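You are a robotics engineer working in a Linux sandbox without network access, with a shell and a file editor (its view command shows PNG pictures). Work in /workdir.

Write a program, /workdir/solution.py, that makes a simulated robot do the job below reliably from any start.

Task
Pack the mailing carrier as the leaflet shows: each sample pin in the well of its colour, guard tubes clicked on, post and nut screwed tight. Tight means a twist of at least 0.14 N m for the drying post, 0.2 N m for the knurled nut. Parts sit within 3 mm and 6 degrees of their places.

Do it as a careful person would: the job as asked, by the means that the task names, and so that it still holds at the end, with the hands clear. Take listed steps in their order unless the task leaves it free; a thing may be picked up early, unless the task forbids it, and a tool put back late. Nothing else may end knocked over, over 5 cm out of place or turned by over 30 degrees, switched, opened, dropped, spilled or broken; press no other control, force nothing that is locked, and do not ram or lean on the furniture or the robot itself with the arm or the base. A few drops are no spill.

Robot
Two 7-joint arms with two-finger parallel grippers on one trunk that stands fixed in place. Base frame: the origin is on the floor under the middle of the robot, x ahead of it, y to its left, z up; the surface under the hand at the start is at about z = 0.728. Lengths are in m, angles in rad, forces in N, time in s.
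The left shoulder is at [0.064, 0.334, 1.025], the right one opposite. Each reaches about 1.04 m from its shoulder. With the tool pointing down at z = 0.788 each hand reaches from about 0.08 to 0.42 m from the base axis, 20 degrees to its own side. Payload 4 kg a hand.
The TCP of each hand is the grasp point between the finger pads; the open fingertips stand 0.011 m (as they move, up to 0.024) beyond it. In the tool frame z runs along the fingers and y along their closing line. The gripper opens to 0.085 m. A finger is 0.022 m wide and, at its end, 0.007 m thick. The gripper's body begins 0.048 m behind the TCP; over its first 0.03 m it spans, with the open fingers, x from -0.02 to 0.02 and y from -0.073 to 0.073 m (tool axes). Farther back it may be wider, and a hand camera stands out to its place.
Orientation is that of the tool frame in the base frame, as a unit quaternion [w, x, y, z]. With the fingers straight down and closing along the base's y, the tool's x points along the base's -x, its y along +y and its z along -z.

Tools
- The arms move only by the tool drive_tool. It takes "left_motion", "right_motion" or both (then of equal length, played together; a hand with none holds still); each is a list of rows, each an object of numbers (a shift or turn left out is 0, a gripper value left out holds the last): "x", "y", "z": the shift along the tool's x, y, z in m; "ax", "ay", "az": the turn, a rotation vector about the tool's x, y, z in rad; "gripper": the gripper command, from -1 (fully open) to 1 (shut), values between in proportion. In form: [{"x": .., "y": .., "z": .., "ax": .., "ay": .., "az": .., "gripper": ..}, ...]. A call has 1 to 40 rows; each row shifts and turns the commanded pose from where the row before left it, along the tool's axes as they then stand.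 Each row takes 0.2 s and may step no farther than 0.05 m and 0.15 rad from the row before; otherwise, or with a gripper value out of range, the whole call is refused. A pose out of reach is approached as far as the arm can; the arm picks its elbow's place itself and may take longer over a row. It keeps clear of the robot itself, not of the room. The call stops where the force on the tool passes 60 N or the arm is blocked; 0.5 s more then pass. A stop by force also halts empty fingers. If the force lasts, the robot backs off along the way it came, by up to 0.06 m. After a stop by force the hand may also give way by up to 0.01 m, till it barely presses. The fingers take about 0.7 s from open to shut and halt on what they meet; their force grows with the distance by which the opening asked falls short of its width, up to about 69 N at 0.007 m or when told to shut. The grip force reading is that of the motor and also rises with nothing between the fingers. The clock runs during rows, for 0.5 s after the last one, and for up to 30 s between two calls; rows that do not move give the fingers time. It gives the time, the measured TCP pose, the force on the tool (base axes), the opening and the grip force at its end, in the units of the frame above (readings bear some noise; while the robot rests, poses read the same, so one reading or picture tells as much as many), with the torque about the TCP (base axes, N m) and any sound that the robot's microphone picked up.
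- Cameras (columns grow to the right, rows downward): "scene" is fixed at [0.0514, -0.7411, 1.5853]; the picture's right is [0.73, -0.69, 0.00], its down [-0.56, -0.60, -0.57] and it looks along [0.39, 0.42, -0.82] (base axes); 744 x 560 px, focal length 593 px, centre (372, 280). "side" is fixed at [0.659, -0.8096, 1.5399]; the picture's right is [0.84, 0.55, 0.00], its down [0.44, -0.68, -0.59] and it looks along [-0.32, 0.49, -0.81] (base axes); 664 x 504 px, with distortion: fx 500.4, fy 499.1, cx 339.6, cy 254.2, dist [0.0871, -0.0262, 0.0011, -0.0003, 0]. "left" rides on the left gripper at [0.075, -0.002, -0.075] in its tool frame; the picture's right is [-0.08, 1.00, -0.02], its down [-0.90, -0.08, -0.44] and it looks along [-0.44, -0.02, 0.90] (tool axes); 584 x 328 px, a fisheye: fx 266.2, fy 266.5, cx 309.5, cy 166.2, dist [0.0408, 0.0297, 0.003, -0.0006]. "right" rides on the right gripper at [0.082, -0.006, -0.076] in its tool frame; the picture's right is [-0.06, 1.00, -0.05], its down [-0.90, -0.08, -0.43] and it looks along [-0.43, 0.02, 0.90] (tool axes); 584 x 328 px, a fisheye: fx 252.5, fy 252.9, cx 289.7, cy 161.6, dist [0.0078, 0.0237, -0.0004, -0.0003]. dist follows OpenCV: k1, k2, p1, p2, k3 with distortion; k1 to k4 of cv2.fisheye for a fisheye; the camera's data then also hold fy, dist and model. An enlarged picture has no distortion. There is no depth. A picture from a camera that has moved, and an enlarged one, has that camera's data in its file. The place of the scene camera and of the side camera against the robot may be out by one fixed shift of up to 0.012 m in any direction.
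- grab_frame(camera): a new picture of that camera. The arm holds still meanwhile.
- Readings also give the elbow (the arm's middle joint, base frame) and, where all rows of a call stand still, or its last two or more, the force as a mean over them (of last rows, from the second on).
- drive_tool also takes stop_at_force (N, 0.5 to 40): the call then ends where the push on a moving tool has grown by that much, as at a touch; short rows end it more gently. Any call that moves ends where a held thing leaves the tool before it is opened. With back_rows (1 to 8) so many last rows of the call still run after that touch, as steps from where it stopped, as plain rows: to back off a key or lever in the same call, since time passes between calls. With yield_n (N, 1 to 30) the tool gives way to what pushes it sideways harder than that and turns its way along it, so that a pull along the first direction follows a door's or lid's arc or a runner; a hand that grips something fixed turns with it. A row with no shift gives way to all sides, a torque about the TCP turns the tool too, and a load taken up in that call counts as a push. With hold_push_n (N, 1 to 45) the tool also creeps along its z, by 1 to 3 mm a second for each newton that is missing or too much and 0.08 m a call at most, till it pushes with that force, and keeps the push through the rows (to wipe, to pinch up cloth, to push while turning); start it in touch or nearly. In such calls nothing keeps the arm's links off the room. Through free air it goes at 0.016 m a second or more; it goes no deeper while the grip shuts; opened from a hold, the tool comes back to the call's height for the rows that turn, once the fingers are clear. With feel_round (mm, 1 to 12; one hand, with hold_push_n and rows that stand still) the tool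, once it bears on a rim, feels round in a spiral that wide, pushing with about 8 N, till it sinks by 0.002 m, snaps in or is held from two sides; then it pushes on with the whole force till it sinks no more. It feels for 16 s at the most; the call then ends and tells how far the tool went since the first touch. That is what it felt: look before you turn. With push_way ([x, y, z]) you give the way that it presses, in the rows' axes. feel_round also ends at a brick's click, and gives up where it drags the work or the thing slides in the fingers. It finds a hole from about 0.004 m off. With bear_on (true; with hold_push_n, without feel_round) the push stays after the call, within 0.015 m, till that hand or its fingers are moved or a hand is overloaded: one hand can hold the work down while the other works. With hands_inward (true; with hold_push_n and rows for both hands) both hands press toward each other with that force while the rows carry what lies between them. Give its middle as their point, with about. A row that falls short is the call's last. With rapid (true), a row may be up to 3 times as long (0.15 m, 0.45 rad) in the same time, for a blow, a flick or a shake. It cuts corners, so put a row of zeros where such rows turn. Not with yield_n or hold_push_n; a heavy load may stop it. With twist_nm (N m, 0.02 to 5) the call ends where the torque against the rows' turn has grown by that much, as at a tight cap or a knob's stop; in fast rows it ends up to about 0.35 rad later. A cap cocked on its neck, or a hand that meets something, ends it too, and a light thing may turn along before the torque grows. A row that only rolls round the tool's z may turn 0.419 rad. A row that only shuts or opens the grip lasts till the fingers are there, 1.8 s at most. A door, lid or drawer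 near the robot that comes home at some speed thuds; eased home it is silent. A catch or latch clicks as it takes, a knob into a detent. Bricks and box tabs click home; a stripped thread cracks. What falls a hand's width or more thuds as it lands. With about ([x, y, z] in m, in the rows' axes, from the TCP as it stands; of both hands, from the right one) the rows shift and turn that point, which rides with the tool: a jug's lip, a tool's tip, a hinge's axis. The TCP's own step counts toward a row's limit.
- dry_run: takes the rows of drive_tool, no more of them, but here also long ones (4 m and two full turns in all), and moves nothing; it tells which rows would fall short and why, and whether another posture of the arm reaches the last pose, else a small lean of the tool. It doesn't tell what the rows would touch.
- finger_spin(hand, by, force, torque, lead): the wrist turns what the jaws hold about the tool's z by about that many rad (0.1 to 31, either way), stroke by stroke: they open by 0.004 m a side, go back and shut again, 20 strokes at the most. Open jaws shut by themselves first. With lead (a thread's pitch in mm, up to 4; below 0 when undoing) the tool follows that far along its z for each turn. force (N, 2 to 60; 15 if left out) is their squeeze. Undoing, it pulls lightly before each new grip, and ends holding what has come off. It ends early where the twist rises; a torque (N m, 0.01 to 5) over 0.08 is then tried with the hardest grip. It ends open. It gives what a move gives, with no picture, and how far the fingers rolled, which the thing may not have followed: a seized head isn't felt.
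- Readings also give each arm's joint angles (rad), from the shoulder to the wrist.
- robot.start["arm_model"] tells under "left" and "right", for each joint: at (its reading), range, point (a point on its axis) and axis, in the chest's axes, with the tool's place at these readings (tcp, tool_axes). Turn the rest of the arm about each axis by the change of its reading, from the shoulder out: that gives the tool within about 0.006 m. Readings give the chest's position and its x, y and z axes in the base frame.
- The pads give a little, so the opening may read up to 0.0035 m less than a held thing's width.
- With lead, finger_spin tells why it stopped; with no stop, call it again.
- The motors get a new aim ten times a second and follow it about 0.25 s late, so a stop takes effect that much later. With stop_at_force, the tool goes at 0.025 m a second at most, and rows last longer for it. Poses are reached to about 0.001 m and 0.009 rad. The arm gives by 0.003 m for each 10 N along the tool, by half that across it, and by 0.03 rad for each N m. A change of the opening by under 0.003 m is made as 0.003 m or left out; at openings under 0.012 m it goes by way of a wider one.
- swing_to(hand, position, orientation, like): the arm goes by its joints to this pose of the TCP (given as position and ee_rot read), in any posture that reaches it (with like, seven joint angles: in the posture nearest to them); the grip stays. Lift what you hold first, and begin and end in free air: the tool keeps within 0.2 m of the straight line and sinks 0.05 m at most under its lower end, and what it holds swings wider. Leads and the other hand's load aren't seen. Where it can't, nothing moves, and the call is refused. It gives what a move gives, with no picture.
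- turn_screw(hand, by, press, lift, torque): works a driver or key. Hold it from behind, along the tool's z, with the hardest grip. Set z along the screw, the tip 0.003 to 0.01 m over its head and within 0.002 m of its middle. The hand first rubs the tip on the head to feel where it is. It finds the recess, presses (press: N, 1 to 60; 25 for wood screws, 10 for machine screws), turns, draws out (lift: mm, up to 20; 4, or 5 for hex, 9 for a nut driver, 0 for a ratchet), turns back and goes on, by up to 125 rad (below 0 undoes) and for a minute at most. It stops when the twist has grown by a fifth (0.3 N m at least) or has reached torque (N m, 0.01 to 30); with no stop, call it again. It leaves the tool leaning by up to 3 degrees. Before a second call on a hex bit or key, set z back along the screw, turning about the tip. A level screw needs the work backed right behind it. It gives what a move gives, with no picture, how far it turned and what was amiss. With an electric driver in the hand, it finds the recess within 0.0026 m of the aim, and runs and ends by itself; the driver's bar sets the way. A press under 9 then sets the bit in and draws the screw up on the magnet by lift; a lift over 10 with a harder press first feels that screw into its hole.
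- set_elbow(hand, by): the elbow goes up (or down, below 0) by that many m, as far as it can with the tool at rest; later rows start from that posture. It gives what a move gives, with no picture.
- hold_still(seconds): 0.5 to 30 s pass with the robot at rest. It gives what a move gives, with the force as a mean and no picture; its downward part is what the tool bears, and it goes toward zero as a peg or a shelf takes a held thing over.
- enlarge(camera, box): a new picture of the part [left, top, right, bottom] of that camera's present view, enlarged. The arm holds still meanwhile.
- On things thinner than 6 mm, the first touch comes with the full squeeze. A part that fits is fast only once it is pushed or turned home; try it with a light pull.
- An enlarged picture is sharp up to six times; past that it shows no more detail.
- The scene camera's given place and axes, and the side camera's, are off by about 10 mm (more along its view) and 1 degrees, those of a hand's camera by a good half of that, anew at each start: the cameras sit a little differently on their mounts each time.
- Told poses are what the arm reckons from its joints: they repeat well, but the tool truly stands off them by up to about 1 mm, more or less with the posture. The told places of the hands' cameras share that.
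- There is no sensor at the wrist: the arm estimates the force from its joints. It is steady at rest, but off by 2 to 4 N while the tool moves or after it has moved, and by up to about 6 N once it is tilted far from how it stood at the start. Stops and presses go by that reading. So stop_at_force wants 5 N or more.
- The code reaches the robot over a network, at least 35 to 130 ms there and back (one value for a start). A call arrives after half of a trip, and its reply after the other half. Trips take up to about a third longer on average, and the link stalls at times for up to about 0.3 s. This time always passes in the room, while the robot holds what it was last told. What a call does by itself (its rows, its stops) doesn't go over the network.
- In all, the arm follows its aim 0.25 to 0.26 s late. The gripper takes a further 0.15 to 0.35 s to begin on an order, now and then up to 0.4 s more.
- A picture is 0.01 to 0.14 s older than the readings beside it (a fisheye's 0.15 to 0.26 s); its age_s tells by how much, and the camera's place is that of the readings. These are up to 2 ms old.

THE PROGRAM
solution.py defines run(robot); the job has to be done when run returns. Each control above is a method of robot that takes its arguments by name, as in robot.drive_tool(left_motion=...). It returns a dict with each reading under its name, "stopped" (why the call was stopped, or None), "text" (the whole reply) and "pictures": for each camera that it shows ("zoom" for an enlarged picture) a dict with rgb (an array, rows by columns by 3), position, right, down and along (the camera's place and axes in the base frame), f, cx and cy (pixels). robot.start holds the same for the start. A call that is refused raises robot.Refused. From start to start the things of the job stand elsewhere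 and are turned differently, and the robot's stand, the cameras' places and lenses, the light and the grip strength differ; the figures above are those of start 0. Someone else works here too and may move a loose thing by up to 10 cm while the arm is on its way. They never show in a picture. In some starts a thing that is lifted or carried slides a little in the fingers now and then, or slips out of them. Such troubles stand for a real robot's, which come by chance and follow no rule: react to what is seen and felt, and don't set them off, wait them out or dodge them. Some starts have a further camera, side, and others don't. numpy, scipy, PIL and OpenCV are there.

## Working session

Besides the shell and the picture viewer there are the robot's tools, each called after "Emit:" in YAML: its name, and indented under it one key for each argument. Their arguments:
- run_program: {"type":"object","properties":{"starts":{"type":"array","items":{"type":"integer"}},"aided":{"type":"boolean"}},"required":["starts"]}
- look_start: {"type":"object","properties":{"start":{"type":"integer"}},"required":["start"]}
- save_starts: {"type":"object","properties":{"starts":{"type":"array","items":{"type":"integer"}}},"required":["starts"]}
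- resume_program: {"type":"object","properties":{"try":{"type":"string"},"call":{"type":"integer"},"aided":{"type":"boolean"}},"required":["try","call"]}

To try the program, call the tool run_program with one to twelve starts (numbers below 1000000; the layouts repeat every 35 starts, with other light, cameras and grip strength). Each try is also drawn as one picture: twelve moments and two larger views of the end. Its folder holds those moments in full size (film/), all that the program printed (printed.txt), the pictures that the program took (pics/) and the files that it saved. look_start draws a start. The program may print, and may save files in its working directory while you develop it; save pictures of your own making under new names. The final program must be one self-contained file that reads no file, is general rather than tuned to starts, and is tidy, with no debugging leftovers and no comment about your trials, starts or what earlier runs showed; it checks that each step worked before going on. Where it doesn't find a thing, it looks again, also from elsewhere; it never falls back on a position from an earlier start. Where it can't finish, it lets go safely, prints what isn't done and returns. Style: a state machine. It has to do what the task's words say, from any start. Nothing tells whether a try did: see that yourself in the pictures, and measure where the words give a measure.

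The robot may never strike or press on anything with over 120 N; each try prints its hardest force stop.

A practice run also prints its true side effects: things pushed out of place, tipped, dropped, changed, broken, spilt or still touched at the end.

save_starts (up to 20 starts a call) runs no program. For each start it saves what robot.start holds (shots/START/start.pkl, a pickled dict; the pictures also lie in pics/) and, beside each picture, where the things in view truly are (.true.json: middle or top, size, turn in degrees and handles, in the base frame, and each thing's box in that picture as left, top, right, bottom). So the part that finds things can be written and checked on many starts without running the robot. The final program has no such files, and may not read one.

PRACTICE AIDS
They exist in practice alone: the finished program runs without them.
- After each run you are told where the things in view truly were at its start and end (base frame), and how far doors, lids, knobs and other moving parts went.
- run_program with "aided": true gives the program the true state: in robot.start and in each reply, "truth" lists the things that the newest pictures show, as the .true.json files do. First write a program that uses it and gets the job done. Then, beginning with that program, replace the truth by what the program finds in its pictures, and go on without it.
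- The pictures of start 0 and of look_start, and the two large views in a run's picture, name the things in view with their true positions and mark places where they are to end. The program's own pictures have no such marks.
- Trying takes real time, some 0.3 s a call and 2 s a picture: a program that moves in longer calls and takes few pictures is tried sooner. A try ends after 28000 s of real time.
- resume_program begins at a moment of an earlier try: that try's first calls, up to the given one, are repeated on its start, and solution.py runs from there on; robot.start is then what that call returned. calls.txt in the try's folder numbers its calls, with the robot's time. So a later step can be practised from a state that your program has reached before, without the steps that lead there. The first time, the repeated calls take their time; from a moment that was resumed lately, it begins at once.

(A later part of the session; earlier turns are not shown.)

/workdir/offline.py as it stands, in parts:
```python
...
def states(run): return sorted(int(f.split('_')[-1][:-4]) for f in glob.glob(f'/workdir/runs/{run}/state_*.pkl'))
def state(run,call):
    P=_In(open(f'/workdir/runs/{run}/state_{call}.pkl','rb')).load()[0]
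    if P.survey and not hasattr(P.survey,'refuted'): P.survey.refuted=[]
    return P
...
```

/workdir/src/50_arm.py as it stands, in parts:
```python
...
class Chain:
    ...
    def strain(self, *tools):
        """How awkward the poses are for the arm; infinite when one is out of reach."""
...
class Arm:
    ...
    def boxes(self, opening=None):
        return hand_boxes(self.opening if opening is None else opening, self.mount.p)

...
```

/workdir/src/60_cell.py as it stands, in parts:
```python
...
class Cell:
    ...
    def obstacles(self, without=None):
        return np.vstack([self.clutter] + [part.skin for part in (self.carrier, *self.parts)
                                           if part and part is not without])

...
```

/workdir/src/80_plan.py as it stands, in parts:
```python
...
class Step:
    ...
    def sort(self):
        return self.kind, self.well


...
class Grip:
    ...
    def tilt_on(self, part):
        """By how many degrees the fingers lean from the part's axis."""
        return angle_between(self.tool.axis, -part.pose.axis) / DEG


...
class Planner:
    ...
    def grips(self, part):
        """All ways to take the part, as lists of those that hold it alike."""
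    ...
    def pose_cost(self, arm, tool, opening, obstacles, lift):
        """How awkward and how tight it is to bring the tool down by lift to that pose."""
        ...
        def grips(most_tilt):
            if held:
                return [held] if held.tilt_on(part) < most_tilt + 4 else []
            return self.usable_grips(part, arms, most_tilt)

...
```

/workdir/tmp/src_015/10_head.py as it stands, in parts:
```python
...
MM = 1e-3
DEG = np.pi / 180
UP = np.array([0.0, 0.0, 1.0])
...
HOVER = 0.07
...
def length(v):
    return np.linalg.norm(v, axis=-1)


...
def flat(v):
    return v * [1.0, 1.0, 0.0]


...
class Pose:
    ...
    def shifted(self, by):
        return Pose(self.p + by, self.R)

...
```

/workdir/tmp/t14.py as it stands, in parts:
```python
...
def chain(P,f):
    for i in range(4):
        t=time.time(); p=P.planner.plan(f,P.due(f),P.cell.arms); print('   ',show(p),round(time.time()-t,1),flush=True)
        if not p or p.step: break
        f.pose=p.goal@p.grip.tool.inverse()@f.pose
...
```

```bash
cd /workdir && cat src/50_arm.py src/60_cell.py
```

```text
# ---------------------------------------------------------------------------------------------
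# The arms
# ---------------------------------------------------------------------------------------------

class Chain:
    """An arm reduced to shoulder, elbow and wrist: close enough to plan postures with."""

    LOW = np.array([-1.9, -0.6, -3.0, 0.36, -1.4, -1.9, -2.45])
    HIGH = np.array([1.5, 2.05, 3.0, 2.35, 1.4, 1.9, 2.45])

    def __init__(self, model, chest):
        link, points, axes = Pose(np.array(chest), np.eye(3)), [], []
        for angle, point, axis in zip(model["at"], np.array(model["point"]), np.array(model["axis"])):
            points.append(link.outward(point))
            axes.append(link.R @ unit(axis))
            link = link.turned(turn(-angle * axes[-1]), points[-1])
        stretched = link @ Pose(np.array(model["tcp"]), np.array(model["tool_axes"]).T)
        self.axes = np.round(axes)
        self.signs = self.axes.sum(axis=1)
        self.shoulder = flat(points[0]) + UP * points[1][2]
        self.links = np.diff([points[1][2], points[3][2], points[5][2], stretched.p[2]])
        self.stretched = Rotation.from_matrix(stretched.R).as_matrix()
        self.failed_postures = []

    def forward(self, joints):
        p, R = self.shoulder, np.eye(3)
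        for index, (angle, axis) in enumerate(zip(joints, self.axes)):
            R = R @ turn(angle * axis)
            if index % 2:
                p = p + R[:, 2] * self.links[index // 2]
        return Pose(p, R @ self.stretched)

    def joint_path(self, start, goal, count):
        """Joint angles from start to goal. The wrist bends over to its other side untwisted, or it would flip."""
        path = np.linspace(start, goal, count)
        if start[5] * goal[5] < 0:
            low, high = sorted((start, goal), key=lambda joints: joints[5])
            twist = np.interp(path[:, 5], [low[5], low[5] / 3, high[5] / 3, high[5]], [low[4], 0, 0, high[4]])
            limit = max(self.HIGH[6], abs(start[6]))
            path[:, 6] = np.clip(path[:, 6] + (path[:, 4] - twist) * np.cos(path[:, 5]), -limit, limit)
            path[:, 4] = twist
        return path

    def posture(self, tool):
        """Elbow-up joint angles for the pose, with room left to the joints' ends, or None."""
        upper, fore, hand = self.links
        wrist = tool.p - hand * tool.axis - self.shoulder
        span = length(wrist)
        bend = (span ** 2 - upper ** 2 - fore ** 2) / (2 * upper * fore)
        if abs(bend) > 1:
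            return None
        swing, elbow = azimuth_of(wrist), np.arccos(bend)
        lean = np.arccos(wrist[2] / span) - np.arctan2(fore * np.sin(elbow), upper + fore * bend)
        rest = (turn(UP * swing) @ turn([0, lean + elbow, 0])).T @ tool.R @ self.stretched.T
        side = np.copysign(1, rest[0, 2])
        joints = self.signs * [swing, lean, 0, elbow, azimuth_of(side * rest[:, 2]),
                               side * np.arccos(np.clip(rest[2, 2], -1, 1)),
                               np.arctan2(side * rest[2, 1], -side * rest[2, 0])]
        locked = abs(joints[5]) < 0.35 and abs(joints[4]) > 0.9
        return None if locked or (joints < self.LOW).any() or (joints > self.HIGH).any() else joints

    def strain(self, *tools):
        """How awkward the poses are for the arm; infinite when one is out of reach."""
        worst = 0.0
        for tool in tools:
            joints = self.posture(tool)
            if joints is None or any(np.abs(joints - failed).max() < 0.3 for failed in self.failed_postures):
                return np.inf
            share = (2 * joints - self.LOW - self.HIGH) / (self.HIGH - self.LOW)
            worst = max(worst, float((share ** 6).sum()))
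        return worst


class Arm:
    """One arm with its gripper and camera."""

    def __init__(self, robot, side):
        self.robot, self.side = robot, side
        self.chain = Chain(robot.start["arm_model"][side], robot.start["chest position"])
        self.lens = robot.start["pictures"][side]
        self.aim = self.load = self.in_hand = None
        self.pressing, self.sounds = False, ""
        self.note(robot.start)
        self.mounts = [self.tool.inverse() @ camera_pose(self.lens)]
        self.told_mount = self.mounts[0]
        self.correction = Pose(np.zeros(3), np.eye(3))

    @property
    def mount(self):
        """Where the camera truly sits in the tool frame."""
        return self.told_mount @ self.correction

    @property
    def tangled(self):
        """Whether the upper arm or the forearm has turned over."""
        return np.abs(self.joints[[2, 4]]).max() > 1.8

    def boxes(self, opening=None):
        return hand_boxes(self.opening if opening is None else opening, self.mount.p)

    def note(self, reply):
        """Takes in a reply's readings. The commanded pose is not told, so it is tracked from them."""
        position, quaternion, joints, force, moment, self.opening, self.squeeze = (
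            np.array(reply[f"{self.side}_{name}"]) for name in
            ("position", "ee_rot", "joint angles", "force", "moment", "opening", "finger_force"))
        self.reply, self.joints, self.force, self.moment = reply, joints, force, moment
        self.tool = Pose(position, Rotation.from_quat(np.roll(quaternion, -1)).as_matrix())
        on_track = (self.aim is not None and length(self.aim.p - position) < 1.8 * MM
                    and length(turn_vector(self.aim.R.T @ self.tool.R)) < 0.014)
        self.aim = self.aim.toward(self.tool, 0.35) if on_track else self.tool
        self.sounds += "".join(line for line in reply["text"].splitlines() if "heard" in line)
        self.settled = False
        return reply

    def settle(self):
        if not self.settled:
            self.note(self.command("hold_still", seconds=0.5))
            self.settled = True

    def command(self, name, **arguments):
        try:
            return getattr(self.robot, name)(**arguments)
        except self.robot.Refused as refusal:
            raise Setback(f"{name} was refused: {refusal}") from refusal

    def drive(self, rows, **options):
        """Plays the rows. Returns whether they all ran."""
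        for first in range(0, len(rows), 40):
            chunk = rows[first:first + 40]
            reply = self.command("drive_tool", **{f"{self.side}_motion": chunk}, **options)
            for row in chunk:
                self.aim = self.aim @ Pose(np.array([row.get(k, 0.0) for k in ("x", "y", "z")]),
                                           turn([row.get(k, 0.0) for k in ("ax", "ay", "az")]))
            self.note(reply)
            if reply["stopped"] or "out of reach" in reply["text"]:
                return False
        return True

    def rows_through(self, poses, step, turn_step=0.14):
        """Evenly paced rows along the line from the commanded pose through the poses."""
        poses = [self.aim, *poses]
        marks = np.cumsum([0] + [max(length(b.p - a.p) / step, length(turn_vector(a.R.T @ b.R)) / turn_step,
                                     1e-6) for a, b in itertools.pairwise(poses)])
        places = np.interp(np.linspace(0, marks[-1], int(np.ceil(marks[-1])) + 1), marks, range(len(poses)))
        stops = [poses[i].toward(poses[i + 1], place - i)
                 for place, i in zip(places, np.minimum(places.astype(int), len(poses) - 2))]
        steps = (a.inverse() @ b for a, b in itertools.pairwise(stops))
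        return [dict(zip(("x", "y", "z", "ax", "ay", "az"), map(float, [*s.p, *turn_vector(s.R)])))
                for s in steps]

    def move(self, *poses, step=0.03, **options):
        return self.drive(self.rows_through(poses, step), **options)

    def rise(self, height, step=0.03):
        if not self.move(self.aim.shifted(UP * height), step=step) and self.reply["stopped"]:
            raise Setback(self.reply["stopped"])

    @staticmethod
    def roll_rows(angle, step):
        count = int(np.ceil(abs(angle) / step))
        return [{"az": float(angle / count)} for _ in range(count)]

    def press(self, push, rows=(), **options):
        """Presses straight down with that force, plays the rows and reads the load at rest."""
        self.pressing = True
        self.drive([{}] * 4 + list(rows) + [{}] * 2, hold_push_n=push, push_way=(-self.tool.R[2]).tolist(), **options)

    def feel_in(self):
        self.press(12, feel_round=3)

    def ease_off(self):
        """Takes the push off; else the hand would lunge once the fingers open."""
        if self.pressing:
            self.press(4)
            self.pressing = False

    def swing(self, pose):
        """Goes to the pose by the joints, into the plain posture. Returns whether the robot would."""
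        quaternion = np.roll(Rotation.from_matrix(pose.R).as_quat(), 1)
        try:
            self.note(self.robot.swing_to(hand=self.side, position=pose.p.tolist(), orientation=quaternion.tolist(),
                                          like=self.chain.posture(pose).tolist()))
        except self.robot.Refused:
            return False
        return True

    def lift_elbow(self):
        if abs(self.joints[2]) > 0.5:
            self.note(self.command("set_elbow", hand=self.side, by=0.3))

    @staticmethod
    def grip_row(opening):
        return {"gripper": float(np.clip(1 - 2 * opening / WIDE_OPEN, -1, 1))}

    def grip(self, opening):
        self.drive([self.grip_row(opening)])

    def look(self, point, radius):
        """An enlarged picture of the ball around point, or None if the camera does not see it."""
        self.settle()
        ray = (self.tool @ self.mount).inward(point)
        aside = np.tan(np.arcsin(min(radius / length(ray), 0.8))) * heading(around(12))
        rim = lens_pixels(self.lens, (aside + UP) @ turn_onto(UP, unit(ray)).T)
        size = np.array(self.lens["rgb"].shape[1::-1])
        low, high = np.clip(rim.min(axis=0), 0, size), np.clip(rim.max(axis=0), 0, size)
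        if angle_between(ray, UP) > 58 * DEG or (high - low).min() < 0.4 * np.ptp(rim, axis=0).min():
            return None
        half = np.maximum((high - low) / 2, size[0] / 12)
        middle = np.clip((low + high) / 2, half, size - half)
        box = [int(round(edge)) for edge in (*(middle - half), *(middle + half))]
        data = self.command("enlarge", camera=self.side, box=box)["pictures"]["zoom"]
        self.mounts.append(self.tool.inverse() @ camera_pose(data))
        self.told_mount = self.told_mount.toward(self.mounts[-1], 1 / len(self.mounts))
        return self.posed(data, self.opening)

    def posed(self, data, opening):
        told = camera_pose(data)
        return Picture(data, told @ self.correction, told @ self.told_mount.inverse(),
                       self.boxes(opening)[:9])

    def drawn_back(self, azimuth, reach):
        """The pose high over the table, fingers down, that far from the shoulder."""
        return Pose(flat(self.chain.shoulder) + reach * heading(azimuth) + UP * (ROUGH_TABLE_HEIGHT + 0.33),
                    tool_turn(azimuth, 0.0))

    def viewpoint(self, point, azimuth, tilt, distance, aside=0.0):
        """The tool pose that shows point clear of the fingers, aside rad off the picture's middle."""
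        R = tool_turn(azimuth + azimuth_of(point - self.chain.shoulder), tilt)
        return Pose(point - R @ self.mount.outward(turn([0.18, aside, 0]) @ UP * distance), R)


def tool_turn(azimuth, tilt):
    """Fingers down with the camera toward azimuth; a positive tilt raises the camera's side."""
    x = heading(azimuth)
    return np.column_stack([x, np.cross(x, UP), -UP]) @ turn([0, tilt, 0])


# ---------------------------------------------------------------------------------------------
# The work cell: what stands where, and how the arms get about in it
# ---------------------------------------------------------------------------------------------

@dataclass(eq=False)
class Part:
    """A part. well is, for a pin, the number of the well of its colour.

    support tells how well it showed when last looked for; with none, it is merely kept clear of.
    """
    kind: str
    shape: Shape
    pose: Pose
    well: int | None = None
    support: float = 1.0

    @property
    def sort(self):
        return self.kind, self.well

    @property
    def middle(self):
        return self.pose.outward(self.shape.middle)

    @property
    def footing(self):
        return self.shape.footing(self.pose)

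    @property
    def skin(self):
        return self.pose.outward(self.shape.skin)

    def hides(self, points, eye):
        return self.shape.hides(self.pose.inward(points), self.pose.inward(eye))

    def envelops(self, points, margin):
        return self.shape.envelops(self.pose.inward(points), margin)

    def overlaps(self, other):
        return any(a.envelops(np.vstack([b.skin, b.middle]), -2 * MM).any() for a, b in ((self, other), (other, self)))

    def bears(self, other):
        """Whether the other part touches this one from above without lying inside it."""
        core = self.pose.inward(0.8 * other.skin + 0.2 * other.middle)
        return (core[:, 2].min() > 0 and self.shape.contains(core).mean() < 0.2
                and cKDTree(self.skin).query(other.skin)[0].min() < 7 * MM)


class Cell:
    """The robot's two arms and its knowledge of the table."""

    def __init__(self, robot):
        self.arms = [Arm(robot, "right"), Arm(robot, "left")]
        self.table = ROUGH_TABLE_HEIGHT
        self.carrier = None
        self.parts = []
        self.clutter = self.unknown_ground()

    def unknown_ground(self):
        """Stand-in obstacles until the table is mapped: low things anywhere, the leaflet behind."""
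        points = np.array([(x, y, self.table + 0.125) for x in np.arange(0.2, 1.2, 0.015)
                           for y in np.arange(-0.7, 0.7, 0.015)])
        if self.carrier is None:
            return points + UP * 0.08
        away = flat(points - self.carrier.pose.p)
        rise = np.clip((length(away) - 0.09) / np.tan(20 * DEG), 0.125, LEAFLET_HEIGHT) - 0.125
        points[:, 2] += rise * (np.abs(azimuth_of(away)) < 95 * DEG)
        return points[length(away) > 0.09]

    def aboard(self, part):
        return near_any(part.middle, [self.carrier.pose.p], self.carrier.shape.radius)

    def obstacles(self, without=None):
        return np.vstack([self.clutter] + [part.skin for part in (self.carrier, *self.parts)
                                           if part and part is not without])

    def gaps(self, tool, boxes, obstacles):
        """For each box of a hand at that pose, the distance to the obstacles and to the table."""
        upward = tool.R[2]
        lowest = tool.p[2] + np.minimum(boxes[:, 0] * upward, boxes[:, 1] * upward).sum(axis=1)
        points = tool.inward(obstacles[obstacles[:, 2] > lowest.min() - 0.03])
        near = ((points > boxes[:, 0].min(axis=0) - 0.03) & (points < boxes[:, 1].max(axis=0) + 0.03))
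        return np.minimum(box_gaps(points[near.all(axis=1)], boxes), 0.03), lowest - self.table

    def route(self, arm, goal, joints, boxes, obstacles):
        """The lowest clear way to goal. A long one follows the joints, so that the wrist never winds up."""
        count = 2 + int(max(np.abs(joints - arm.joints).max() / 0.08, length(goal.p - arm.aim.p) / 0.012))
        shares = np.linspace(0, 1, count)
        if goal.close_to(arm.aim):
            poses = [arm.aim.toward(goal, share) for share in shares]
        else:
            model = list(map(arm.chain.forward, arm.chain.joint_path(arm.joints, joints, count)))
            first, last = model[0].inverse() @ arm.aim, model[-1].inverse() @ goal
            poses = [pose @ first.toward(last, share) for pose, share in zip(model, shares)]
        ends = arm.aim.p[2], goal.p[2]
        heights = np.full(count, min(ends)) if arm.load else np.linspace(*ends, count)

        def blocked(pose):
            from_end = min(length(flat(pose.p - end.p)) + 0.1 * length(turn_vector(end.R.T @ pose.R))
                           + max(end.p[2] - pose.p[2], 0.0) for end in (arm.aim, goal))
            margin = min(0.02, 0.4 * from_end)
            return margin > 0.5 * MM and np.min(self.gaps(pose, boxes, obstacles)) < margin

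        for i, pose in enumerate(poses):
            while blocked(Pose(flat(pose.p) + UP * heights[i], pose.R)):
                heights[i] += 0.01
        heights[[0, -1]] = np.maximum(heights[[0, -1]], ends)
        heights = np.minimum(np.maximum.accumulate(heights), np.maximum.accumulate(heights[::-1])[::-1])
        heights = np.max([heights, np.r_[heights[1:], 0], np.r_[0, heights[:-1]]], axis=0)
        return [Pose(flat(pose.p) + UP * z, pose.R) for pose, z in zip(poses, heights)] + [goal]

    def travel(self, arm, goal, opening=None):
        """Takes the hand to goal through free air, with the other arm out of the way."""
        for other in self.arms:
            if other is not arm:
                self.park(other)
        self.go(arm, goal, opening)

    def go(self, arm, goal, opening=None):
        joints = arm.chain.posture(goal)
        if joints is None:
            raise Setback("a pose is out of the arm's reach")
        boxes = arm.boxes(max(arm.opening, opening or 0.0))
        if arm.load:
            skin = arm.in_hand.outward(arm.load.shape.skin)
            boxes = np.vstack([boxes, [[skin.min(axis=0), skin.max(axis=0)]]])
        for afresh in (arm.tangled and not goal.close_to(arm.aim), True):
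            if afresh:
                self.untangle(arm)
            route = self.route(arm, goal, joints, boxes, self.obstacles(arm.load))
            rows = arm.rows_through(route, 0.03 if arm.load else 0.04)
            if opening is not None:
                rows[0].update(arm.grip_row(opening))
            if arm.drive(rows):
                arm.lift_elbow()
                return
            if arm.reply["stopped"]:
                raise Setback(arm.reply["stopped"])
        arm.chain.failed_postures.append(joints)
        raise Setback("the arm did not get to its goal")

    def untangle(self, arm):
        """Lifts the hand clear of everything and swings the arm back into a plain posture, if there is a way."""
        arm.rise(max(self.table + LEAFLET_HEIGHT + 0.03 - arm.aim.p[2], 0.0))
        azimuth = np.clip(azimuth_of(arm.tool.p - arm.chain.shoulder), -40 * DEG, 40 * DEG)
        for reach in (0.42, 0.33, 0.5):
            if arm.swing(arm.drawn_back(azimuth, reach)):
                break

    def park(self, arm):
        """Draws an arm back in front of its own shoulder, out of the other's way."""
        rest = arm.drawn_back(np.sign(arm.chain.shoulder[1]) * 25 * DEG, 0.28)
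        if length(arm.tool.p - rest.p) > 0.02:
            self.go(arm, rest)

    def viewpoints(self, arm, point, tilts, distances, asides=(0.0,)):
        """Reachable, clear tool poses from which the arm's camera looks at point."""
        obstacles, boxes = self.obstacles(), arm.boxes()
        for view in itertools.product(wrapped(around(12)), np.multiply(tilts, DEG), distances, asides):
            pose = arm.viewpoint(point, *view)
            if arm.chain.strain(pose) < 1.5 and np.min(self.gaps(pose, boxes, obstacles)) > 0.015:
                yield pose

    def look_down(self, point, distance, favourite=None):
        """Brings whichever camera does it best over point. Returns that arm, or None if none can."""
        def cost(choice):
            arm, pose = choice
            return (4 * angle_between(pose.outward(arm.mount.p) - point, UP) + arm.chain.strain(pose)
                    + 0.1 * np.abs(arm.chain.posture(pose) - arm.joints).max()
                    + 0.6 * length(pose.p - arm.tool.p) - 2 * (arm is favourite))

        choices = [(arm, pose) for arm in self.arms
                   for pose in self.viewpoints(arm, point, (-15, 0, 15, 30, 45), [distance])]
        if not choices:
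            return None
        arm, pose = min(choices, key=cost)
        self.travel(arm, pose, WIDE_OPEN)
        return arm
```

```bash
cd /workdir && cat offline.py log.py hooks.py tmp/t14.py; ls runs/017_start13 | head -20; ls runs/017_start13/film
```

```text
exec(open('/workdir/dev.py').read())
import io
def DEBUG(*a): pass
SPY=None
class _In(pickle.Unpickler):
    def persistent_load(s, k): return globals()[k]
def states(run): return sorted(int(f.split('_')[-1][:-4]) for f in glob.glob(f'/workdir/runs/{run}/state_*.pkl'))
def state(run,call):
    P=_In(open(f'/workdir/runs/{run}/state_{call}.pkl','rb')).load()[0]
    if P.survey and not hasattr(P.survey,'refuted'): P.survey.refuted=[]
    return P
def call_of(run,n):
    for l in open(f'/workdir/runs/{run}/spy.txt'):
        if ' enlarge ' in l and l.rstrip().endswith(f'pic {n}'): return int(l.split()[0])
_meta={}
def pic_of(run,n):
    if run not in _meta: _meta[run]=pickle.load(open(f'/workdir/runs/{run}/pics.pkl','rb')), sorted(glob.glob(f'/workdir/runs/{run}/pics/*_zoom.png'),key=lambda f:int(os.path.basename(f).split('_')[0]))
    (P,x),files=_meta[run]; m=next(m for m in P if m['n']==n)
    d=dict(m['data']); d['rgb']=np.array(Image.open(files[n-1]).convert('RGB')); cam,tool=Pose(*m['cam']),Pose(*m['tool'])
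    pic=Picture(d,cam,tool,hand_boxes(m['opening'],tool.inward(cam.p))[:9]); pic.meta=m; pic.n=n
    return pic
def scene(run,n):
    """picture n with the last saved state before it"""
    c=call_of(run,n); S=states(run); P=state(run,max([s for s in S if s<=c] or S[:1])); pic=pic_of(run,n)
    return P,pic,next(a for a in P.cell.arms if a.side==pic.meta['side'])
def crop(pic,items,point,radius,text='',size=350):
    px=pic.pixel_size(point); up=size/(2*radius/px); im=draw(pic,items,'',up); u=np.round(pic.pixels(point)*up).astype(int)
    im=cv2.copyMakeBorder(im,size,size,size,size,0)[u[1]+size//2:u[1]+size//2+size,u[0]+size//2:u[0]+size//2+size].copy()
    cv2.putText(im,text,(5,20),0,0.6,(0,0,0),4); cv2.putText(im,text,(5,20),0,0.6,(255,255,0),1); return im
import sys,re
# log.py run first last [all]
run,a,b=sys.argv[1],int(sys.argv[2]),int(sys.argv[3]); full=len(sys.argv)>4; n=0
for l in open(f'/workdir/runs/{run}/spy.txt'):
    if l[0].isdigit(): n=int(l.split()[0])
    if a<=n<=b:
        if not full and (' enlarge ' in l or ' hold_still ' in l and not l.rstrip().endswith("']")): continue
        l=re.sub(r"\{'(left|right)_motion': (\d+)",r"{\2",l).replace('drive_tool ','').replace(', ',' ').replace("'",'').replace('np.float64','').replace('np.float32','')
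        l=re.sub(r'(\d\.\d{4})\d+',r'\1',l); l=re.sub(r' +',' ',l); l=re.sub(r'(?<=[ \[-])0\.(?=\d)','.',l)
        if not full: l=re.sub(r' q \[[^\]]*\]','',l)
        print(l.rstrip()[:420])


# ---- dev hooks ----
import pickle, time, traceback
np.set_printoptions(precision=4, suppress=True, linewidth=200)
PICS = []
_look = Arm.look
def _logged_look(self, point, radius):
    pic = _look(self, point, radius)
    if pic is not None:
        d = {k: v for k, v in pic.data.items() if k != 'rgb'}
        PICS.append(dict(n=self.robot.last_zoom, side=self.side, data=d, cam=(pic.camera.p, pic.camera.R), tool=(pic.tool.p, pic.tool.R), opening=float(self.opening), point=point, radius=radius,
                         by=[f.name for f in traceback.extract_stack()[-5:-1]]))
        pic.n = self.robot.last_zoom
    return pic
Arm.look = _logged_look
class Spy:
    def __init__(s, robot):
        s._r = robot; s.start = robot.start; s.Refused = robot.Refused; s.n = 0; s.t = 0; s.real = {}; s.log = open('spy.txt', 'w'); s.last_zoom = 0; s.truth = robot.start.get('truth')
    def __getattr__(s, name):
        def call(**kw):
            t = time.time(); s.n += 1
            try: r = getattr(s._r, name)(**kw)
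            except s.Refused as e:
                print(s.n, name, 'REFUSED', e, file=s.log, flush=True); raise
            s.real[name] = s.real.get(name, 0) + time.time() - t; s.t = r.get('time', s.t)
            if r.get('truth'): s.truth = r['truth']
            if 'zoom' in r['pictures']: s.last_zoom += 1
            h = kw.get('hand') or kw.get('camera') or ('left' if 'left_motion' in kw else 'right')
            by = [f.name for f in traceback.extract_stack()[-7:-2] if f.name not in ('drive', 'move', '_logged_look', 'wrapper', 'run', 'main', 'settle', 'go', '<module>', '_run_code')][-3:]
            args = {k: (len(v) if k.endswith('motion') else v) for k, v in kw.items() if k not in ('hand', 'camera', 'like', 'orientation')}
            if h + '_position' in r:
                extra = [l for l in r['text'].split('\n') if not l.startswith(('left_', 'right_', 'chest', 'time', 'truth')) and 'joints allow' not in l]
                info = f"p {r[h+'_position']} F {r[h+'_force']} M {r[h+'_moment']} w {r[h+'_opening']} {r[h+'_finger_force']} q {np.round(r[h+'_joint angles'],1).tolist()} {extra or ''}"
            else: info = f'pic {s.last_zoom}'
            print(s.n, s.t, '/'.join(by), name, h[0], args, info, file=s.log, flush=True)
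            return r
        return call
def finish_dev(robot, t0, extra=None):
    pickle.dump((PICS, extra), open('pics.pkl', 'wb'))
    print('real', round(time.time() - t0), {k: round(v) for k, v in robot.real.items()}, 'cpu', round(time.process_time()))

SPY = None
def DEBUG(*a):
    print('   #', *[np.round(x, 2) if isinstance(x, (float, np.ndarray, np.floating)) else x for x in a], file=SPY.log, flush=True)
FITS = []
_fit_pose = fit_pose
def fit_pose(picture, shape, guess, play, axes=np.eye(3), **kw):
    f = _fit_pose(picture, shape, guess, play, axes, **kw)
    st = [x.name for x in traceback.extract_stack()]
    if 'scan' not in st and 'spot_carrier' not in st and picture is not None:
        by = [n for n in st if hasattr(Packer, n)][-1]
        d = (f.pose.outward(shape.middle) - guess.outward(shape.middle)) @ axes / MM
        if all(g['n'] != picture.n or g['support'] < f.support - 0.03 for g in FITS[-30:]):
            DEBUG('fit', by, 'pic', picture.n, 'sup', f.support, 'shown', f.shown, 'moved', d, 'deg', angle_between(f.pose.axis, guess.axis) / DEG)
        FITS.append(dict(n=picture.n, by=by, lathes=[(l.outside, l.bore, l.at) for l in shape.lathes], pose=(f.pose.p, f.pose.R), guess=(guess.p, guess.R), support=f.support))
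    return f
_plan = Planner.plan
def _logged_plan(self, part, *a):
    t = time.process_time(); p = _plan(self, part, *a)
    DEBUG('plan', part.kind, part.well, np.round(part.middle * 1e3), part.pose.axis, p and f"{p.grip.arm.side} tilt {round(np.arcsin(p.grip.tool.R[2,0]) / DEG)} w {round(p.grip.opening * 1e3)} cost {p.grip.cost:.1f} {p.cost:.1f} to {np.round(p.goal.p, 3).tolist()}", 'cpu', time.process_time() - t)
    return p
Planner.plan = _logged_plan
_scan = Survey.scan
def scan(self, *a):
    def names(): return {(p.kind[0:2] + str('' if p.well is None else p.well), bool(p.support), tuple(np.round(p.middle * 1e3).astype(int).tolist()), round(p.support, 2)) for p in self.cell.parts}
    def only(A, B): return [(x[0], x[2], x[3]) for x in A if not any(x[:2] == y[:2] and length(np.subtract(x[2], y[2])) < 8 for y in B)]
    A = names(); _scan(self, *a); B = names()
    if only(A, B) or only(B, A): DEBUG('scan pic', SPY.last_zoom, 'gone', only(A, B), 'new', only(B, A), 'missing', self.missing())
Survey.scan = scan
_sb = Setback.__init__
def _sb_init(self, text):
    DEBUG('SETBACK', text); Exception.__init__(self, f'[{SPY.n}] {text}')
Setback.__init__ = _sb_init
import io
class _Out(pickle.Pickler):
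    def persistent_id(s, o):
        if isinstance(o, Spy): return 'SPY'
        if isinstance(o, type) and globals().get(o.__name__) is o and o.__module__ == Pose.__module__: return o.__name__
class _In(pickle.Unpickler):
    def persistent_load(s, k): return globals()[k]
def _keep(name):
    inner = getattr(Packer, name)
    def state(self):
        if SPY.n: _Out(open(f'state_{SPY.n}.pkl', 'wb')).dump((self, name))
        if SPY.t > LIMIT: raise RuntimeError('time limit')
        DEBUG('STATE', name)
        return inner(self)
    state.__name__ = name
    setattr(Packer, name, state)
for _n in ('approach', 'align', 'recover'): _keep(_n)
LIMIT, RESUME = 3100, None
def run(robot):
    global SPY
    t0 = time.time(); SPY = Spy(robot)
    if RESUME:
        import base64, zlib
        SPY.n = RESUME[0]; P, name = _In(io.BytesIO(zlib.decompress(base64.b64decode(RESUME[1])))).load()
        P.find_base = getattr(P, name); P.survey.__dict__.setdefault('refuted', [])
    else: P = Packer(SPY)
    try: main(P)
    except Exception: print(traceback.format_exc())
    c = P.cell
    print('sim', SPY.t, 'calls', SPY.n, end=' ')
    finish_dev(SPY, t0, P.survey and dict(scale=P.planner.mm / MM, base=(c.carrier.pose.p, c.carrier.pose.R), table=c.table, fits=FITS, edges=P.survey.edges, sheet=P.survey.sheet,
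        hues=list(P.survey.hues.values()), parts=[(p.kind, p.well, p.pose.p, p.pose.R) for p in c.parts], free=P.planner.free_places))
def main(P): P.run()
exec(open('/workdir/offline.py').read())
T={35:(83,(.424,-.251,.748)),38:(92,(.612,.073,.755)),40:(125,(.539,-.129,.727)),43:(77,(.656,-.135,.772)),45:(103,(.521,.077,.737)),46:(118,(.441,.211,.74))}
def show(p): return p and f"{p.grip.arm.side} tilt {np.arcsin(p.grip.tool.R[2,0])/DEG:.0f} roll {np.arcsin(p.grip.tool.R[2,1])/DEG:.0f} w {p.grip.opening*1e3:.0f} cost {p.grip.cost:.1f} {p.cost:.1f} goal tilt {angle_between(p.goal.axis,-UP)/DEG:.0f} -> axis {(p.goal@p.grip.tool.inverse()@p.part.pose).axis}"
def chain(P,f):
    for i in range(4):
        t=time.time(); p=P.planner.plan(f,P.due(f),P.cell.arms); print('   ',show(p),round(time.time()-t,1),flush=True)
        if not p or p.step: break
        f.pose=p.goal@p.grip.tool.inverse()@f.pose
for s in map(int,sys.argv[1:]):
    if s==37:
        P,pic,arm=scene('015_start37',478); old=P.plan.part; f=P.survey.examine(arm,pic,old); P.cell.parts=[f]; print(s,f.pose.axis,f.support); chain(P,f); continue
    n,c=T[s]; P,pic,arm=scene(f'015_start{s}',n); S=P.survey; S.fallen|={'pin'}
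    for a in P.cell.arms: a.load=None
    f=max(filter(None,S.discover(arm,pic,'pin',np.array(c),0.025)),key=lambda f:f.support)
    P.cell.parts=[p for p in P.cell.parts if p.sort!=f.sort]+[f]; S.redraw(); print(s,f.middle,f.pose.axis,round(f.support,2)); chain(P,f)
calls.txt
film
film.png
pics
pics.pkl
printed.txt
solution.py
spy.txt
state_290.pkl
state_303.pkl
state_323.pkl
state_336.pkl
state_357.pkl
state_370.pkl
state_403.pkl
state_416.pkl
state_436.pkl
state_449.pkl
state_469.pkl
state_482.pkl
00_0s.png
01_49s.png
02_89s.png
03_146s.png
04_204s.png
05_328s.png
06_456s.png
07_659s.png
08_772s.png
09_952s.png
10_1113s.png
11_1328s.png
```

```bash
cd /workdir && ls runs/017_start13/film runs/017_start20/film | tail -16; for s in 13 20 23; do echo == $s; cat runs/017_start$s/printed.txt | cut -c1-200 | head -20; done; python log.py 017_start13 815 860 | cut -c1-220
```

```text
10_1113s.png
11_1328s.png

runs/017_start20/film:
00_0s.png
01_40s.png
02_91s.png
03_130s.png
04_187s.png
05_258s.png
06_405s.png
07_560s.png
08_704s.png
09_824s.png
10_1016s.png
11_1140s.png
== 13
take: [513] the tube has shifted
choose: [827] there is no tube that can be taken
choose: [830] there is no tube that can be taken
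choose: [833] there is no tube that can be taken
choose: [836] there is no tube that can be taken
choose: [839] there is no tube that can be taken
choose: [842] there is no tube that can be taken
choose: [845] there is no tube that can be taken
choose: [848] there is no tube that can be taken
choose: [851] there is no tube that can be taken
choose: [854] there is no tube that can be taken
choose: [857] there is no tube that can be taken
choose: [860] there is no tube that can be taken
choose: [863] there is no tube that can be taken
choose: [866] there is no tube that can be taken
not done: tube, post, cover, washer, nut
sim 1327.8 calls 867 real 2302 {'drive_tool': 936, 'set_elbow': 16, 'hold_still': 226, 'enlarge': 402} cpu 387
== 20
take: [483] the tube has shifted
choose: [696] there is no tube that can be taken
choose: [700] there is no tube that can be taken
choose: [703] there is no tube that can be taken
choose: [706] there is no tube that can be taken
choose: [709] there is no tube that can be taken
choose: [712] there is no tube that can be taken
choose: [715] there is no tube that can be taken
choose: [719] there is no tube that can be taken
choose: [723] there is no tube that can be taken
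choose: [726] there is no tube that can be taken
choose: [729] there is no tube that can be taken
choose: [733] there is no tube that can be taken
choose: [737] there is no tube that can be taken
choose: [740] there is no tube that can be taken
not done: tube, post, cover, washer, nut
sim 1139.5 calls 741 real 2057 {'drive_tool': 845, 'hold_still': 186, 'enlarge': 300, 'set_elbow': 19} cpu 351
== 23
take: [467] the tube has shifted
choose: [732] there is no tube that can be taken
choose: [736] there is no tube that can be taken
choose: [740] there is no tube that can be taken
choose: [744] there is no tube that can be taken
choose: [748] there is no tube that can be taken
choose: [752] there is no tube that can be taken
choose: [756] there is no tube that can be taken
choose: [760] there is no tube that can be taken
choose: [764] there is no tube that can be taken
choose: [768] there is no tube that can be taken
choose: [772] there is no tube that can be taken
choose: [776] there is no tube that can be taken
choose: [780] there is no tube that can be taken
choose: [784] there is no tube that can be taken
not done: tube, post, cover, washer, nut
sim 1315.3 calls 786 real 2323 {'drive_tool': 955, 'hold_still': 191, 'enlarge': 294, 'set_elbow': 16} cpu 453
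815 1138.1 click/press_home/press r {6 hold_push_n: 14 push_way: [-.0101 .0006 .9999]} p [.6 .083 .8209] F [-2.5 -1.0 14.0] M [-.23 .25 -.01] w .0232 41.7
816 1139.4 click/press_home/grip r {1} p [.6002 .0832 .8209] F [-1.7 .2 14.0] M [-.37 .27 -.04] w .0232 64.6
817 1141.3 click/press_home/press r {6 hold_push_n: 22 push_way: [-.0081 .0009 .9999]} p [.6003 .0833 .8208] F [-4.5 -2.1 21.8] M [-.45 .38 -.04] w .0232 64.6
818 1143.1 click/press_home/press r {6 hold_push_n: 30 push_way: [-.0081 .0009 .9999]} p [.6002 .0833 .8197] F [-7.2 -5.0 28.4] M [-.46 .45 -.05] w .0232 64.4 [heard: snap]
819 1144.9 let_go/ease_off/press r {6 hold_push_n: 4 push_way: [-.0079 -.0010 .9999]} p [.6 .0832 .8198] F [1.0 1.9 3.6] M [-.17 .1 -.04] w .0232 65.1
820 1147.0 check/let_go r {1} p [.5999 .0831 .8197] F [1.0 2.1 -.6] M [-.19 .15 -.04] w .036 .3
821 1148.6 check/rise r {5} p [.6 .0824 .8671] F [.4 1.4 .4] M [-.21 .07 -.01] w .036 .1
 # fit measure_carrier pic 304 sup .7 shown 1.0 moved [-.09 .02 .09] deg .0
 # fit measure_fitted pic 305 sup .93 shown 1.0 moved [ .33 .37 -.25] deg .01
 # fitted tube [ .33 .37 -.25] .01 .93 carrier [633.32 49.99 739.93] 16.76 .7
 # plan tube None [ 884. -150. 752.] [-1. .03 0. ] None cpu 5.89
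825 1158.7 inspect/look_down/travel r {8} p [.7903 -.1274 .932] F [-.6 .7 .0] M [.02 -.08 .03] w .0853 .1
 # SETBACK there is no tube that can be taken
 # STATE recover
 # plan tube None [ 884. -150. 752.] [-1. .03 0. ] None cpu 5.74
828 1171.1 inspect/look_down/travel r {1} p [.7902 -.1273 .9325] F [-1.1 .4 .1] M [.01 -.13 .04] w .0853 .1
 # SETBACK there is no tube that can be taken
 # STATE recover
 # plan tube None [ 884. -150. 752.] [-1. .03 0. ] None cpu 5.55
831 1183.3 inspect/look_down/travel r {1} p [.7908 -.127 .9323] F [.0 .2 -.2] M [-.05 .01 .04] w .0853 .1
 # SETBACK there is no tube that can be taken
 # STATE recover
 # plan tube None [ 884. -150. 752.] [-1. .03 -0. ] None cpu 5.79
834 1195.6 inspect/look_down/travel r {1} p [.791 -.1272 .9328] F [.0 .4 .0] M [-.08 -.02 .02] w .0853 .0
 # SETBACK there is no tube that can be taken
 # STATE recover
 # plan tube None [ 884. -150. 752.] [-1. .03 -0. ] None cpu 5.38
837 1207.6 inspect/look_down/travel r {1} p [.791 -.1268 .9329] F [-.3 .2 .4] M [-.02 -.02 .04] w .0853 .0
 # SETBACK there is no tube that can be taken
 # STATE recover
 # plan tube None [ 884. -150. 752.] [-1. .04 0. ] None cpu 5.79
840 1219.7 inspect/look_down/travel r {1} p [.79 -.1275 .9331] F [-.2 .4 -.4] M [-.06 .02 .02] w .0853 .1
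 # SETBACK there is no tube that can be taken
 # STATE recover
 # plan tube None [ 884. -150. 752.] [-1. .03 -0. ] None cpu 5.85
843 1232.1 inspect/look_down/travel r {1} p [.791 -.127 .933] F [.2 -.6 -.5] M [.06 .09 .05] w .0853 .1
 # SETBACK there is no tube that can be taken
 # STATE recover
 # plan tube None [ 885. -150. 752.] [-1. .03 0. ] None cpu 5.56
846 1244.3 inspect/look_down/travel r {1} p [.791 -.1269 .933] F [.1 -.7 -.6] M [.06 .08 .07] w .0853 .0
 # SETBACK there is no tube that can be taken
 # STATE recover
 # plan tube None [ 884. -150. 752.] [-1. .03 0. ] None cpu 5.52
849 1256.4 inspect/look_down/travel r {1} p [.791 -.1271 .9329] F [.6 1.1 -.7] M [-.11 .11 -.11] w .0853 .0
 # SETBACK there is no tube that can be taken
 # STATE recover
 # plan tube None [ 884. -150. 752.] [-1. .04 0. ] None cpu 5.4
852 1268.1 inspect/look_down/travel r {1} p [.7909 -.1266 .9331] F [.7 .5 -.3] M [-.05 .21 -.01] w .0853 .0
 # SETBACK there is no tube that can be taken
 # STATE recover
 # plan tube None [ 884. -150. 752.] [-1. .03 0. ] None cpu 5.52
855 1280.3 inspect/look_down/travel r {1} p [.791 -.1268 .933] F [.7 .5 -.4] M [-.04 .21 .01] w .0853 .1
 # SETBACK there is no tube that can be taken
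 # STATE recover
 # plan tube None [ 884. -150. 752.] [-1. .03 0. ] None cpu 5.63
858 1292.6 inspect/look_down/travel r {1} p [.7899 -.1273 .933] F [1.1 1.1 .5] M [-.12 .32 -.06] w .0853 .0
 # SETBACK there is no tube that can be taken
 # STATE recover
 # plan tube None [ 884. -150. 752.] [-1. .03 0. ] None cpu 5.67
```

View /workdir/runs/017_start13/film.png

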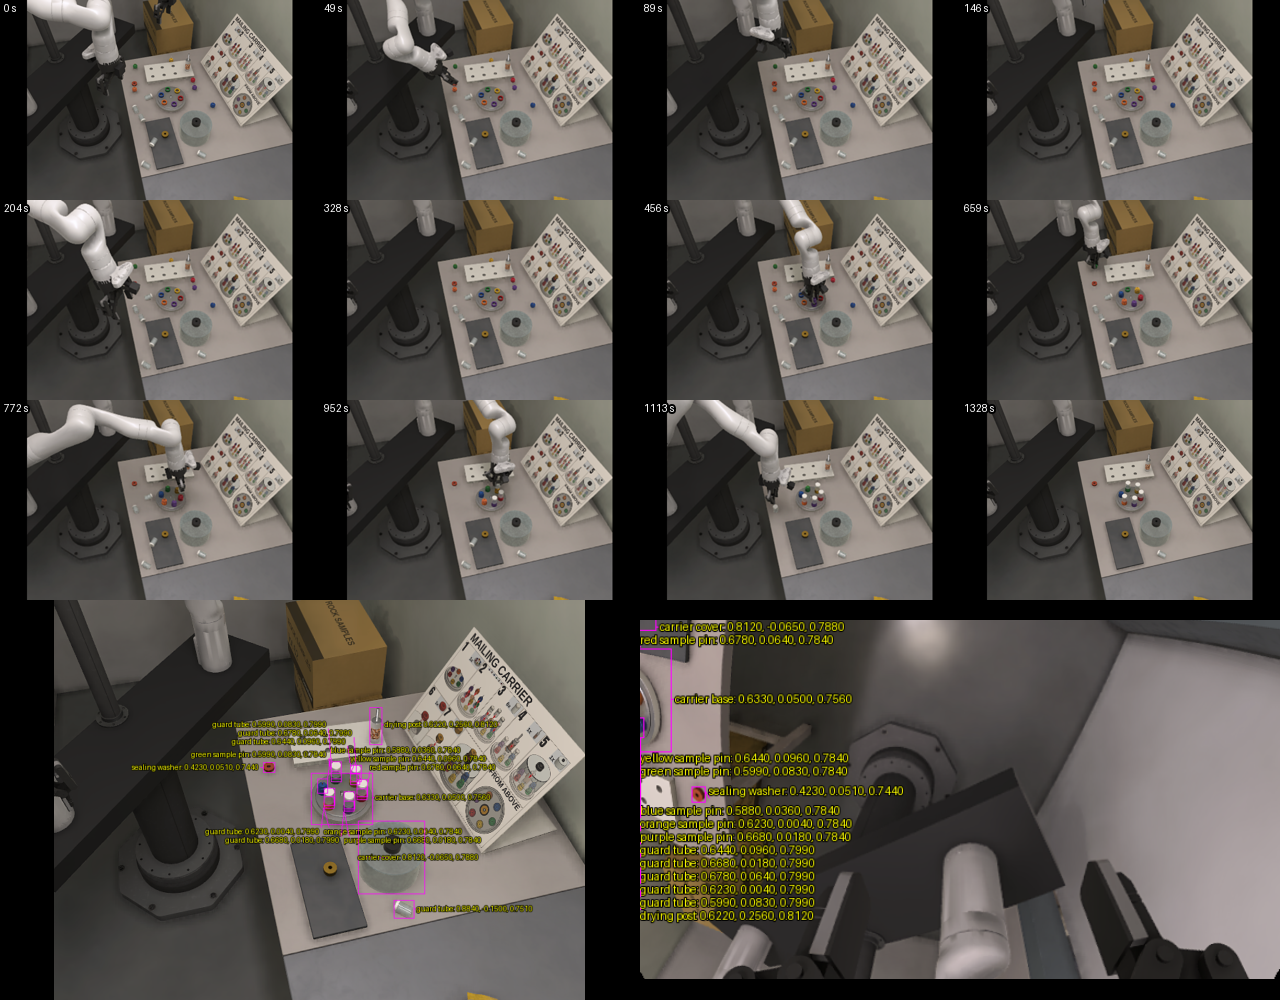

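```bash
cd /workdir && cat > tmp/t20.py <<'E'
exec(open('/workdir/offline.py').read())
for s,c in ((13,827),(20,696),(23,732)):
    run=f'017_start{s}'; c=min(x for x in states(run) if x>=c); P=state(run,c); cell=P.cell
    t=[p for p in cell.parts if p.kind=='tube' and p.support][0]
    print('==',s,t.middle,t.pose.axis,[(p.kind,np.round(p.middle,3).tolist(),round(p.support,2)) for p in cell.parts if p is not t])
    obs=cell.obstacles(t); arm=cell.arms[0]
    print('dist',length(flat(t.middle-arm.chain.shoulder)),length(flat(t.middle-cell.arms[1].chain.shoulder)), 'links',arm.chain.links, 'clutter near',np.sort(length(flat(cell.clutter-t.middle)))[:1])
    for arm in cell.arms:
      for gs in P.planner.grips(t):
        for g in gs[:1]:
            reach=[arm.chain.strain(g.tool.shifted(UP*h))<np.inf for h in (0,0.03,HOVER)]
            gaps,h=cell.gaps(g.tool,arm.boxes(g.width+0.006),obs)
            if reach[0]: print(arm.side,'tilt',round(np.arcsin(g.tool.R[2,0])/DEG),'roll',round(np.arcsin(g.tool.R[2,1])/DEG),'on',round(g.tilt_on(t)),reach,'fing',round(gaps[:4].min()/MM,1),'rest',round(gaps[4:].min()/MM),round(h[4:].min()/MM), round(P.planner.pose_cost(arm,g.tool,g.width+.006,obs,HOVER),1))
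E
python tmp/t20.py; cat src/10_head.py | sed -n 1,60p; grep -n "def hand_boxes" -A28 src/20_shapes.py
```

```text
== 13 [ 0.884 -0.15   0.752] [-0.999  0.033  0.   ] [('post', [0.621, 0.256, 0.813], 0.76), ('washer', [0.423, 0.05, 0.745], 0.84), ('nut', [0.708, -0.143, 0.754], 0.96), ('cover', [0.812, -0.065, 0.789], 0.88)]
dist 0.8434082997162913 0.953600766104437 links [0.421 0.314 0.309] clutter near [0.079]
right tilt 30 roll 0 on 60 [True, True, True] fing 3.1 rest 0 34 inf
right tilt 55 roll 0 on 35 [True, True, False] fing 0.0 rest 0 21 inf
right tilt 19 roll -17 on 70 [True, True, True] fing 14.0 rest 0 28 inf
right tilt 18 roll -24 on 70 [True, True, True] fing 16.1 rest 0 24 inf
right tilt 30 roll -17 on 58 [True, True, True] fing 8.5 rest 0 24 inf
right tilt 30 roll 17 on 58 [True, True, True] fing 0.0 rest 0 24 inf
right tilt 29 roll -24 on 58 [True, True, True] fing 12.6 rest 0 20 inf
right tilt 29 roll 24 on 58 [True, True, True] fing 0.0 rest 0 20 inf
== 20 [ 0.933 -0.15   0.736] [ 0.427 -0.904  0.   ] [('cover', [0.826, -0.089, 0.773], 0.94), ('post', [0.598, 0.184, 0.796], 0.65), ('nut', [0.716, -0.174, 0.741], 0.87), ('washer', [0.597, -0.08, 0.729], 0.76)]
dist 0.8910896415703434 0.9961501633890765 links [0.421 0.314 0.31 ] clutter near [0.128]
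right tilt 45 roll 0 on 90 [True, True, True] fing 8.3 rest 0 28 inf
== 23 [0.846 0.036 0.751] [-0.769 -0.639  0.   ] [('cover', [0.771, -0.038, 0.788], 0.87), ('washer', [0.587, -0.21, 0.746], 0.81), ('post', [0.545, 0.237, 0.808], 0.73), ('nut', [0.697, -0.237, 0.761], 0.81)]
dist 0.8665251728207667 0.8387688672315501 links [0.421 0.314 0.31 ] clutter near [0.077]
right tilt 30 roll 0 on 60 [True, True, True] fing 12.0 rest 0 34 inf
right tilt 55 roll 0 on 35 [True, False, False] fing 2.5 rest 0 21 inf
right tilt 30 roll 17 on 58 [True, True, True] fing 7.1 rest 0 24 inf
right tilt 29 roll 24 on 58 [True, True, True] fing 5.7 rest 0 20 inf
left tilt 19 roll 17 on 70 [True, True, True] fing 14.5 rest 0 28 inf
left tilt 18 roll 24 on 70 [True, True, True] fing 13.9 rest 0 24 inf
left tilt 30 roll 17 on 58 [True, True, True] fing 7.1 rest 0 24 inf
left tilt 29 roll 24 on 58 [True, True, True] fing 5.7 rest 0 20 inf
left tilt -29 roll -17 on 60 [True, True, True] fing 8.3 rest 0 25 inf
left tilt -27 roll -24 on 60 [True, True, True] fing 7.0 rest 0 20 inf
left tilt 30 roll 0 on 90 [True, True, True] fing 7.6 rest 0 34 inf
left tilt 45 roll 0 on 90 [True, True, True] fing 8.0 rest 0 27 inf
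"""Packs the mailing carrier: pins, guard tubes, drying post, cover, washer and nut.

Every part is a solid of revolution, so one edge fitter measures them all: on the table, in the
fingers and on the carrier. The hand cameras are calibrated on the carrier's base, which also gives
the size of the kit and the height of the table. Everything else in the way is mapped by stereo.
The state machine that does the job is the class Packer at the end of this file.
"""
import itertools
from dataclasses import dataclass, replace
from functools import cached_property, partial

import cv2
import numpy as np
from scipy.optimize import least_squares
from scipy.spatial import cKDTree
from scipy.spatial.transform import Rotation

MM = 1e-3
DEG = np.pi / 180
UP = np.array([0.0, 0.0, 1.0])
ROUGH_TABLE_HEIGHT = 0.73
LEAFLET_HEIGHT = 0.27
WIDE_OPEN = 0.085
HOVER = 0.07


class Setback(Exception):
    """A step did not work; the state machine decides what to do about it."""


# ---------------------------------------------------------------------------------------------
# Geometry
# ---------------------------------------------------------------------------------------------

def length(v):
    return np.linalg.norm(v, axis=-1)


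def unit(v):
    return v / np.maximum(length(v), 1e-12)[..., None]


def flat(v):
    return v * [1.0, 1.0, 0.0]


def near_any(point, places, distance):
    return any(length(flat(point - place)) < distance for place in places)


def heading(azimuth):
    return np.stack([np.cos(azimuth), np.sin(azimuth), np.zeros_like(azimuth)], axis=-1)


def azimuth_of(v):
    return np.arctan2(v[..., 1], v[..., 0])


def around(count):
    return np.arange(count) * 2 * np.pi / count
137:def hand_boxes(opening, camera):
138-    """Boxes (low corner, high corner) in the tool frame that enclose the hand. Pads come first."""
139-    half, tip = opening / 2 / MM, fingertip(opening) / MM
140-    finger = [((-11, 0, -38), (11, 7.5, 0)), ((-8, 7.5, -42), (8, 14, -6.5)),
141-              ((-15, 0, -62), (15, 33, -40)), ((-19, 0, -82), (19, 42, -58))]
142-    one = np.array(finger) + [0, half, tip]
143-    both = np.stack([one, np.sort(one * [1, -1, 1], axis=1)], axis=1).reshape(-1, 2, 3)
144-    body = [((-20, -72, -105), (20, 72, -48)), ((-39, -39, -170), (39, 39, -103)),
145-            ((-47, -47, -360), (47, 47, -170)), ((-58, -20, -125), (-32, 20, -85)),
146-            ((38, -48, -172), (88, 48, -138)), camera / MM + [(-22, -19, -40), (22, 19, 5)]]
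147-    return np.vstack([both, body]) * MM
148-
149-
150-def box_gaps(points, boxes):
151-    """For each box, the distance to the nearest of the points."""
152-    if not len(points):
153-        return np.full(len(boxes), np.inf)
154-    points, boxes = points.astype(np.float32).T[None], boxes.astype(np.float32)[..., None]
155-    beyond = np.maximum(np.maximum(boxes[:, 0] - points, points - boxes[:, 1]), 0)
156-    return np.sqrt((beyond * beyond).sum(axis=1).min(axis=1))
157-
158-
```

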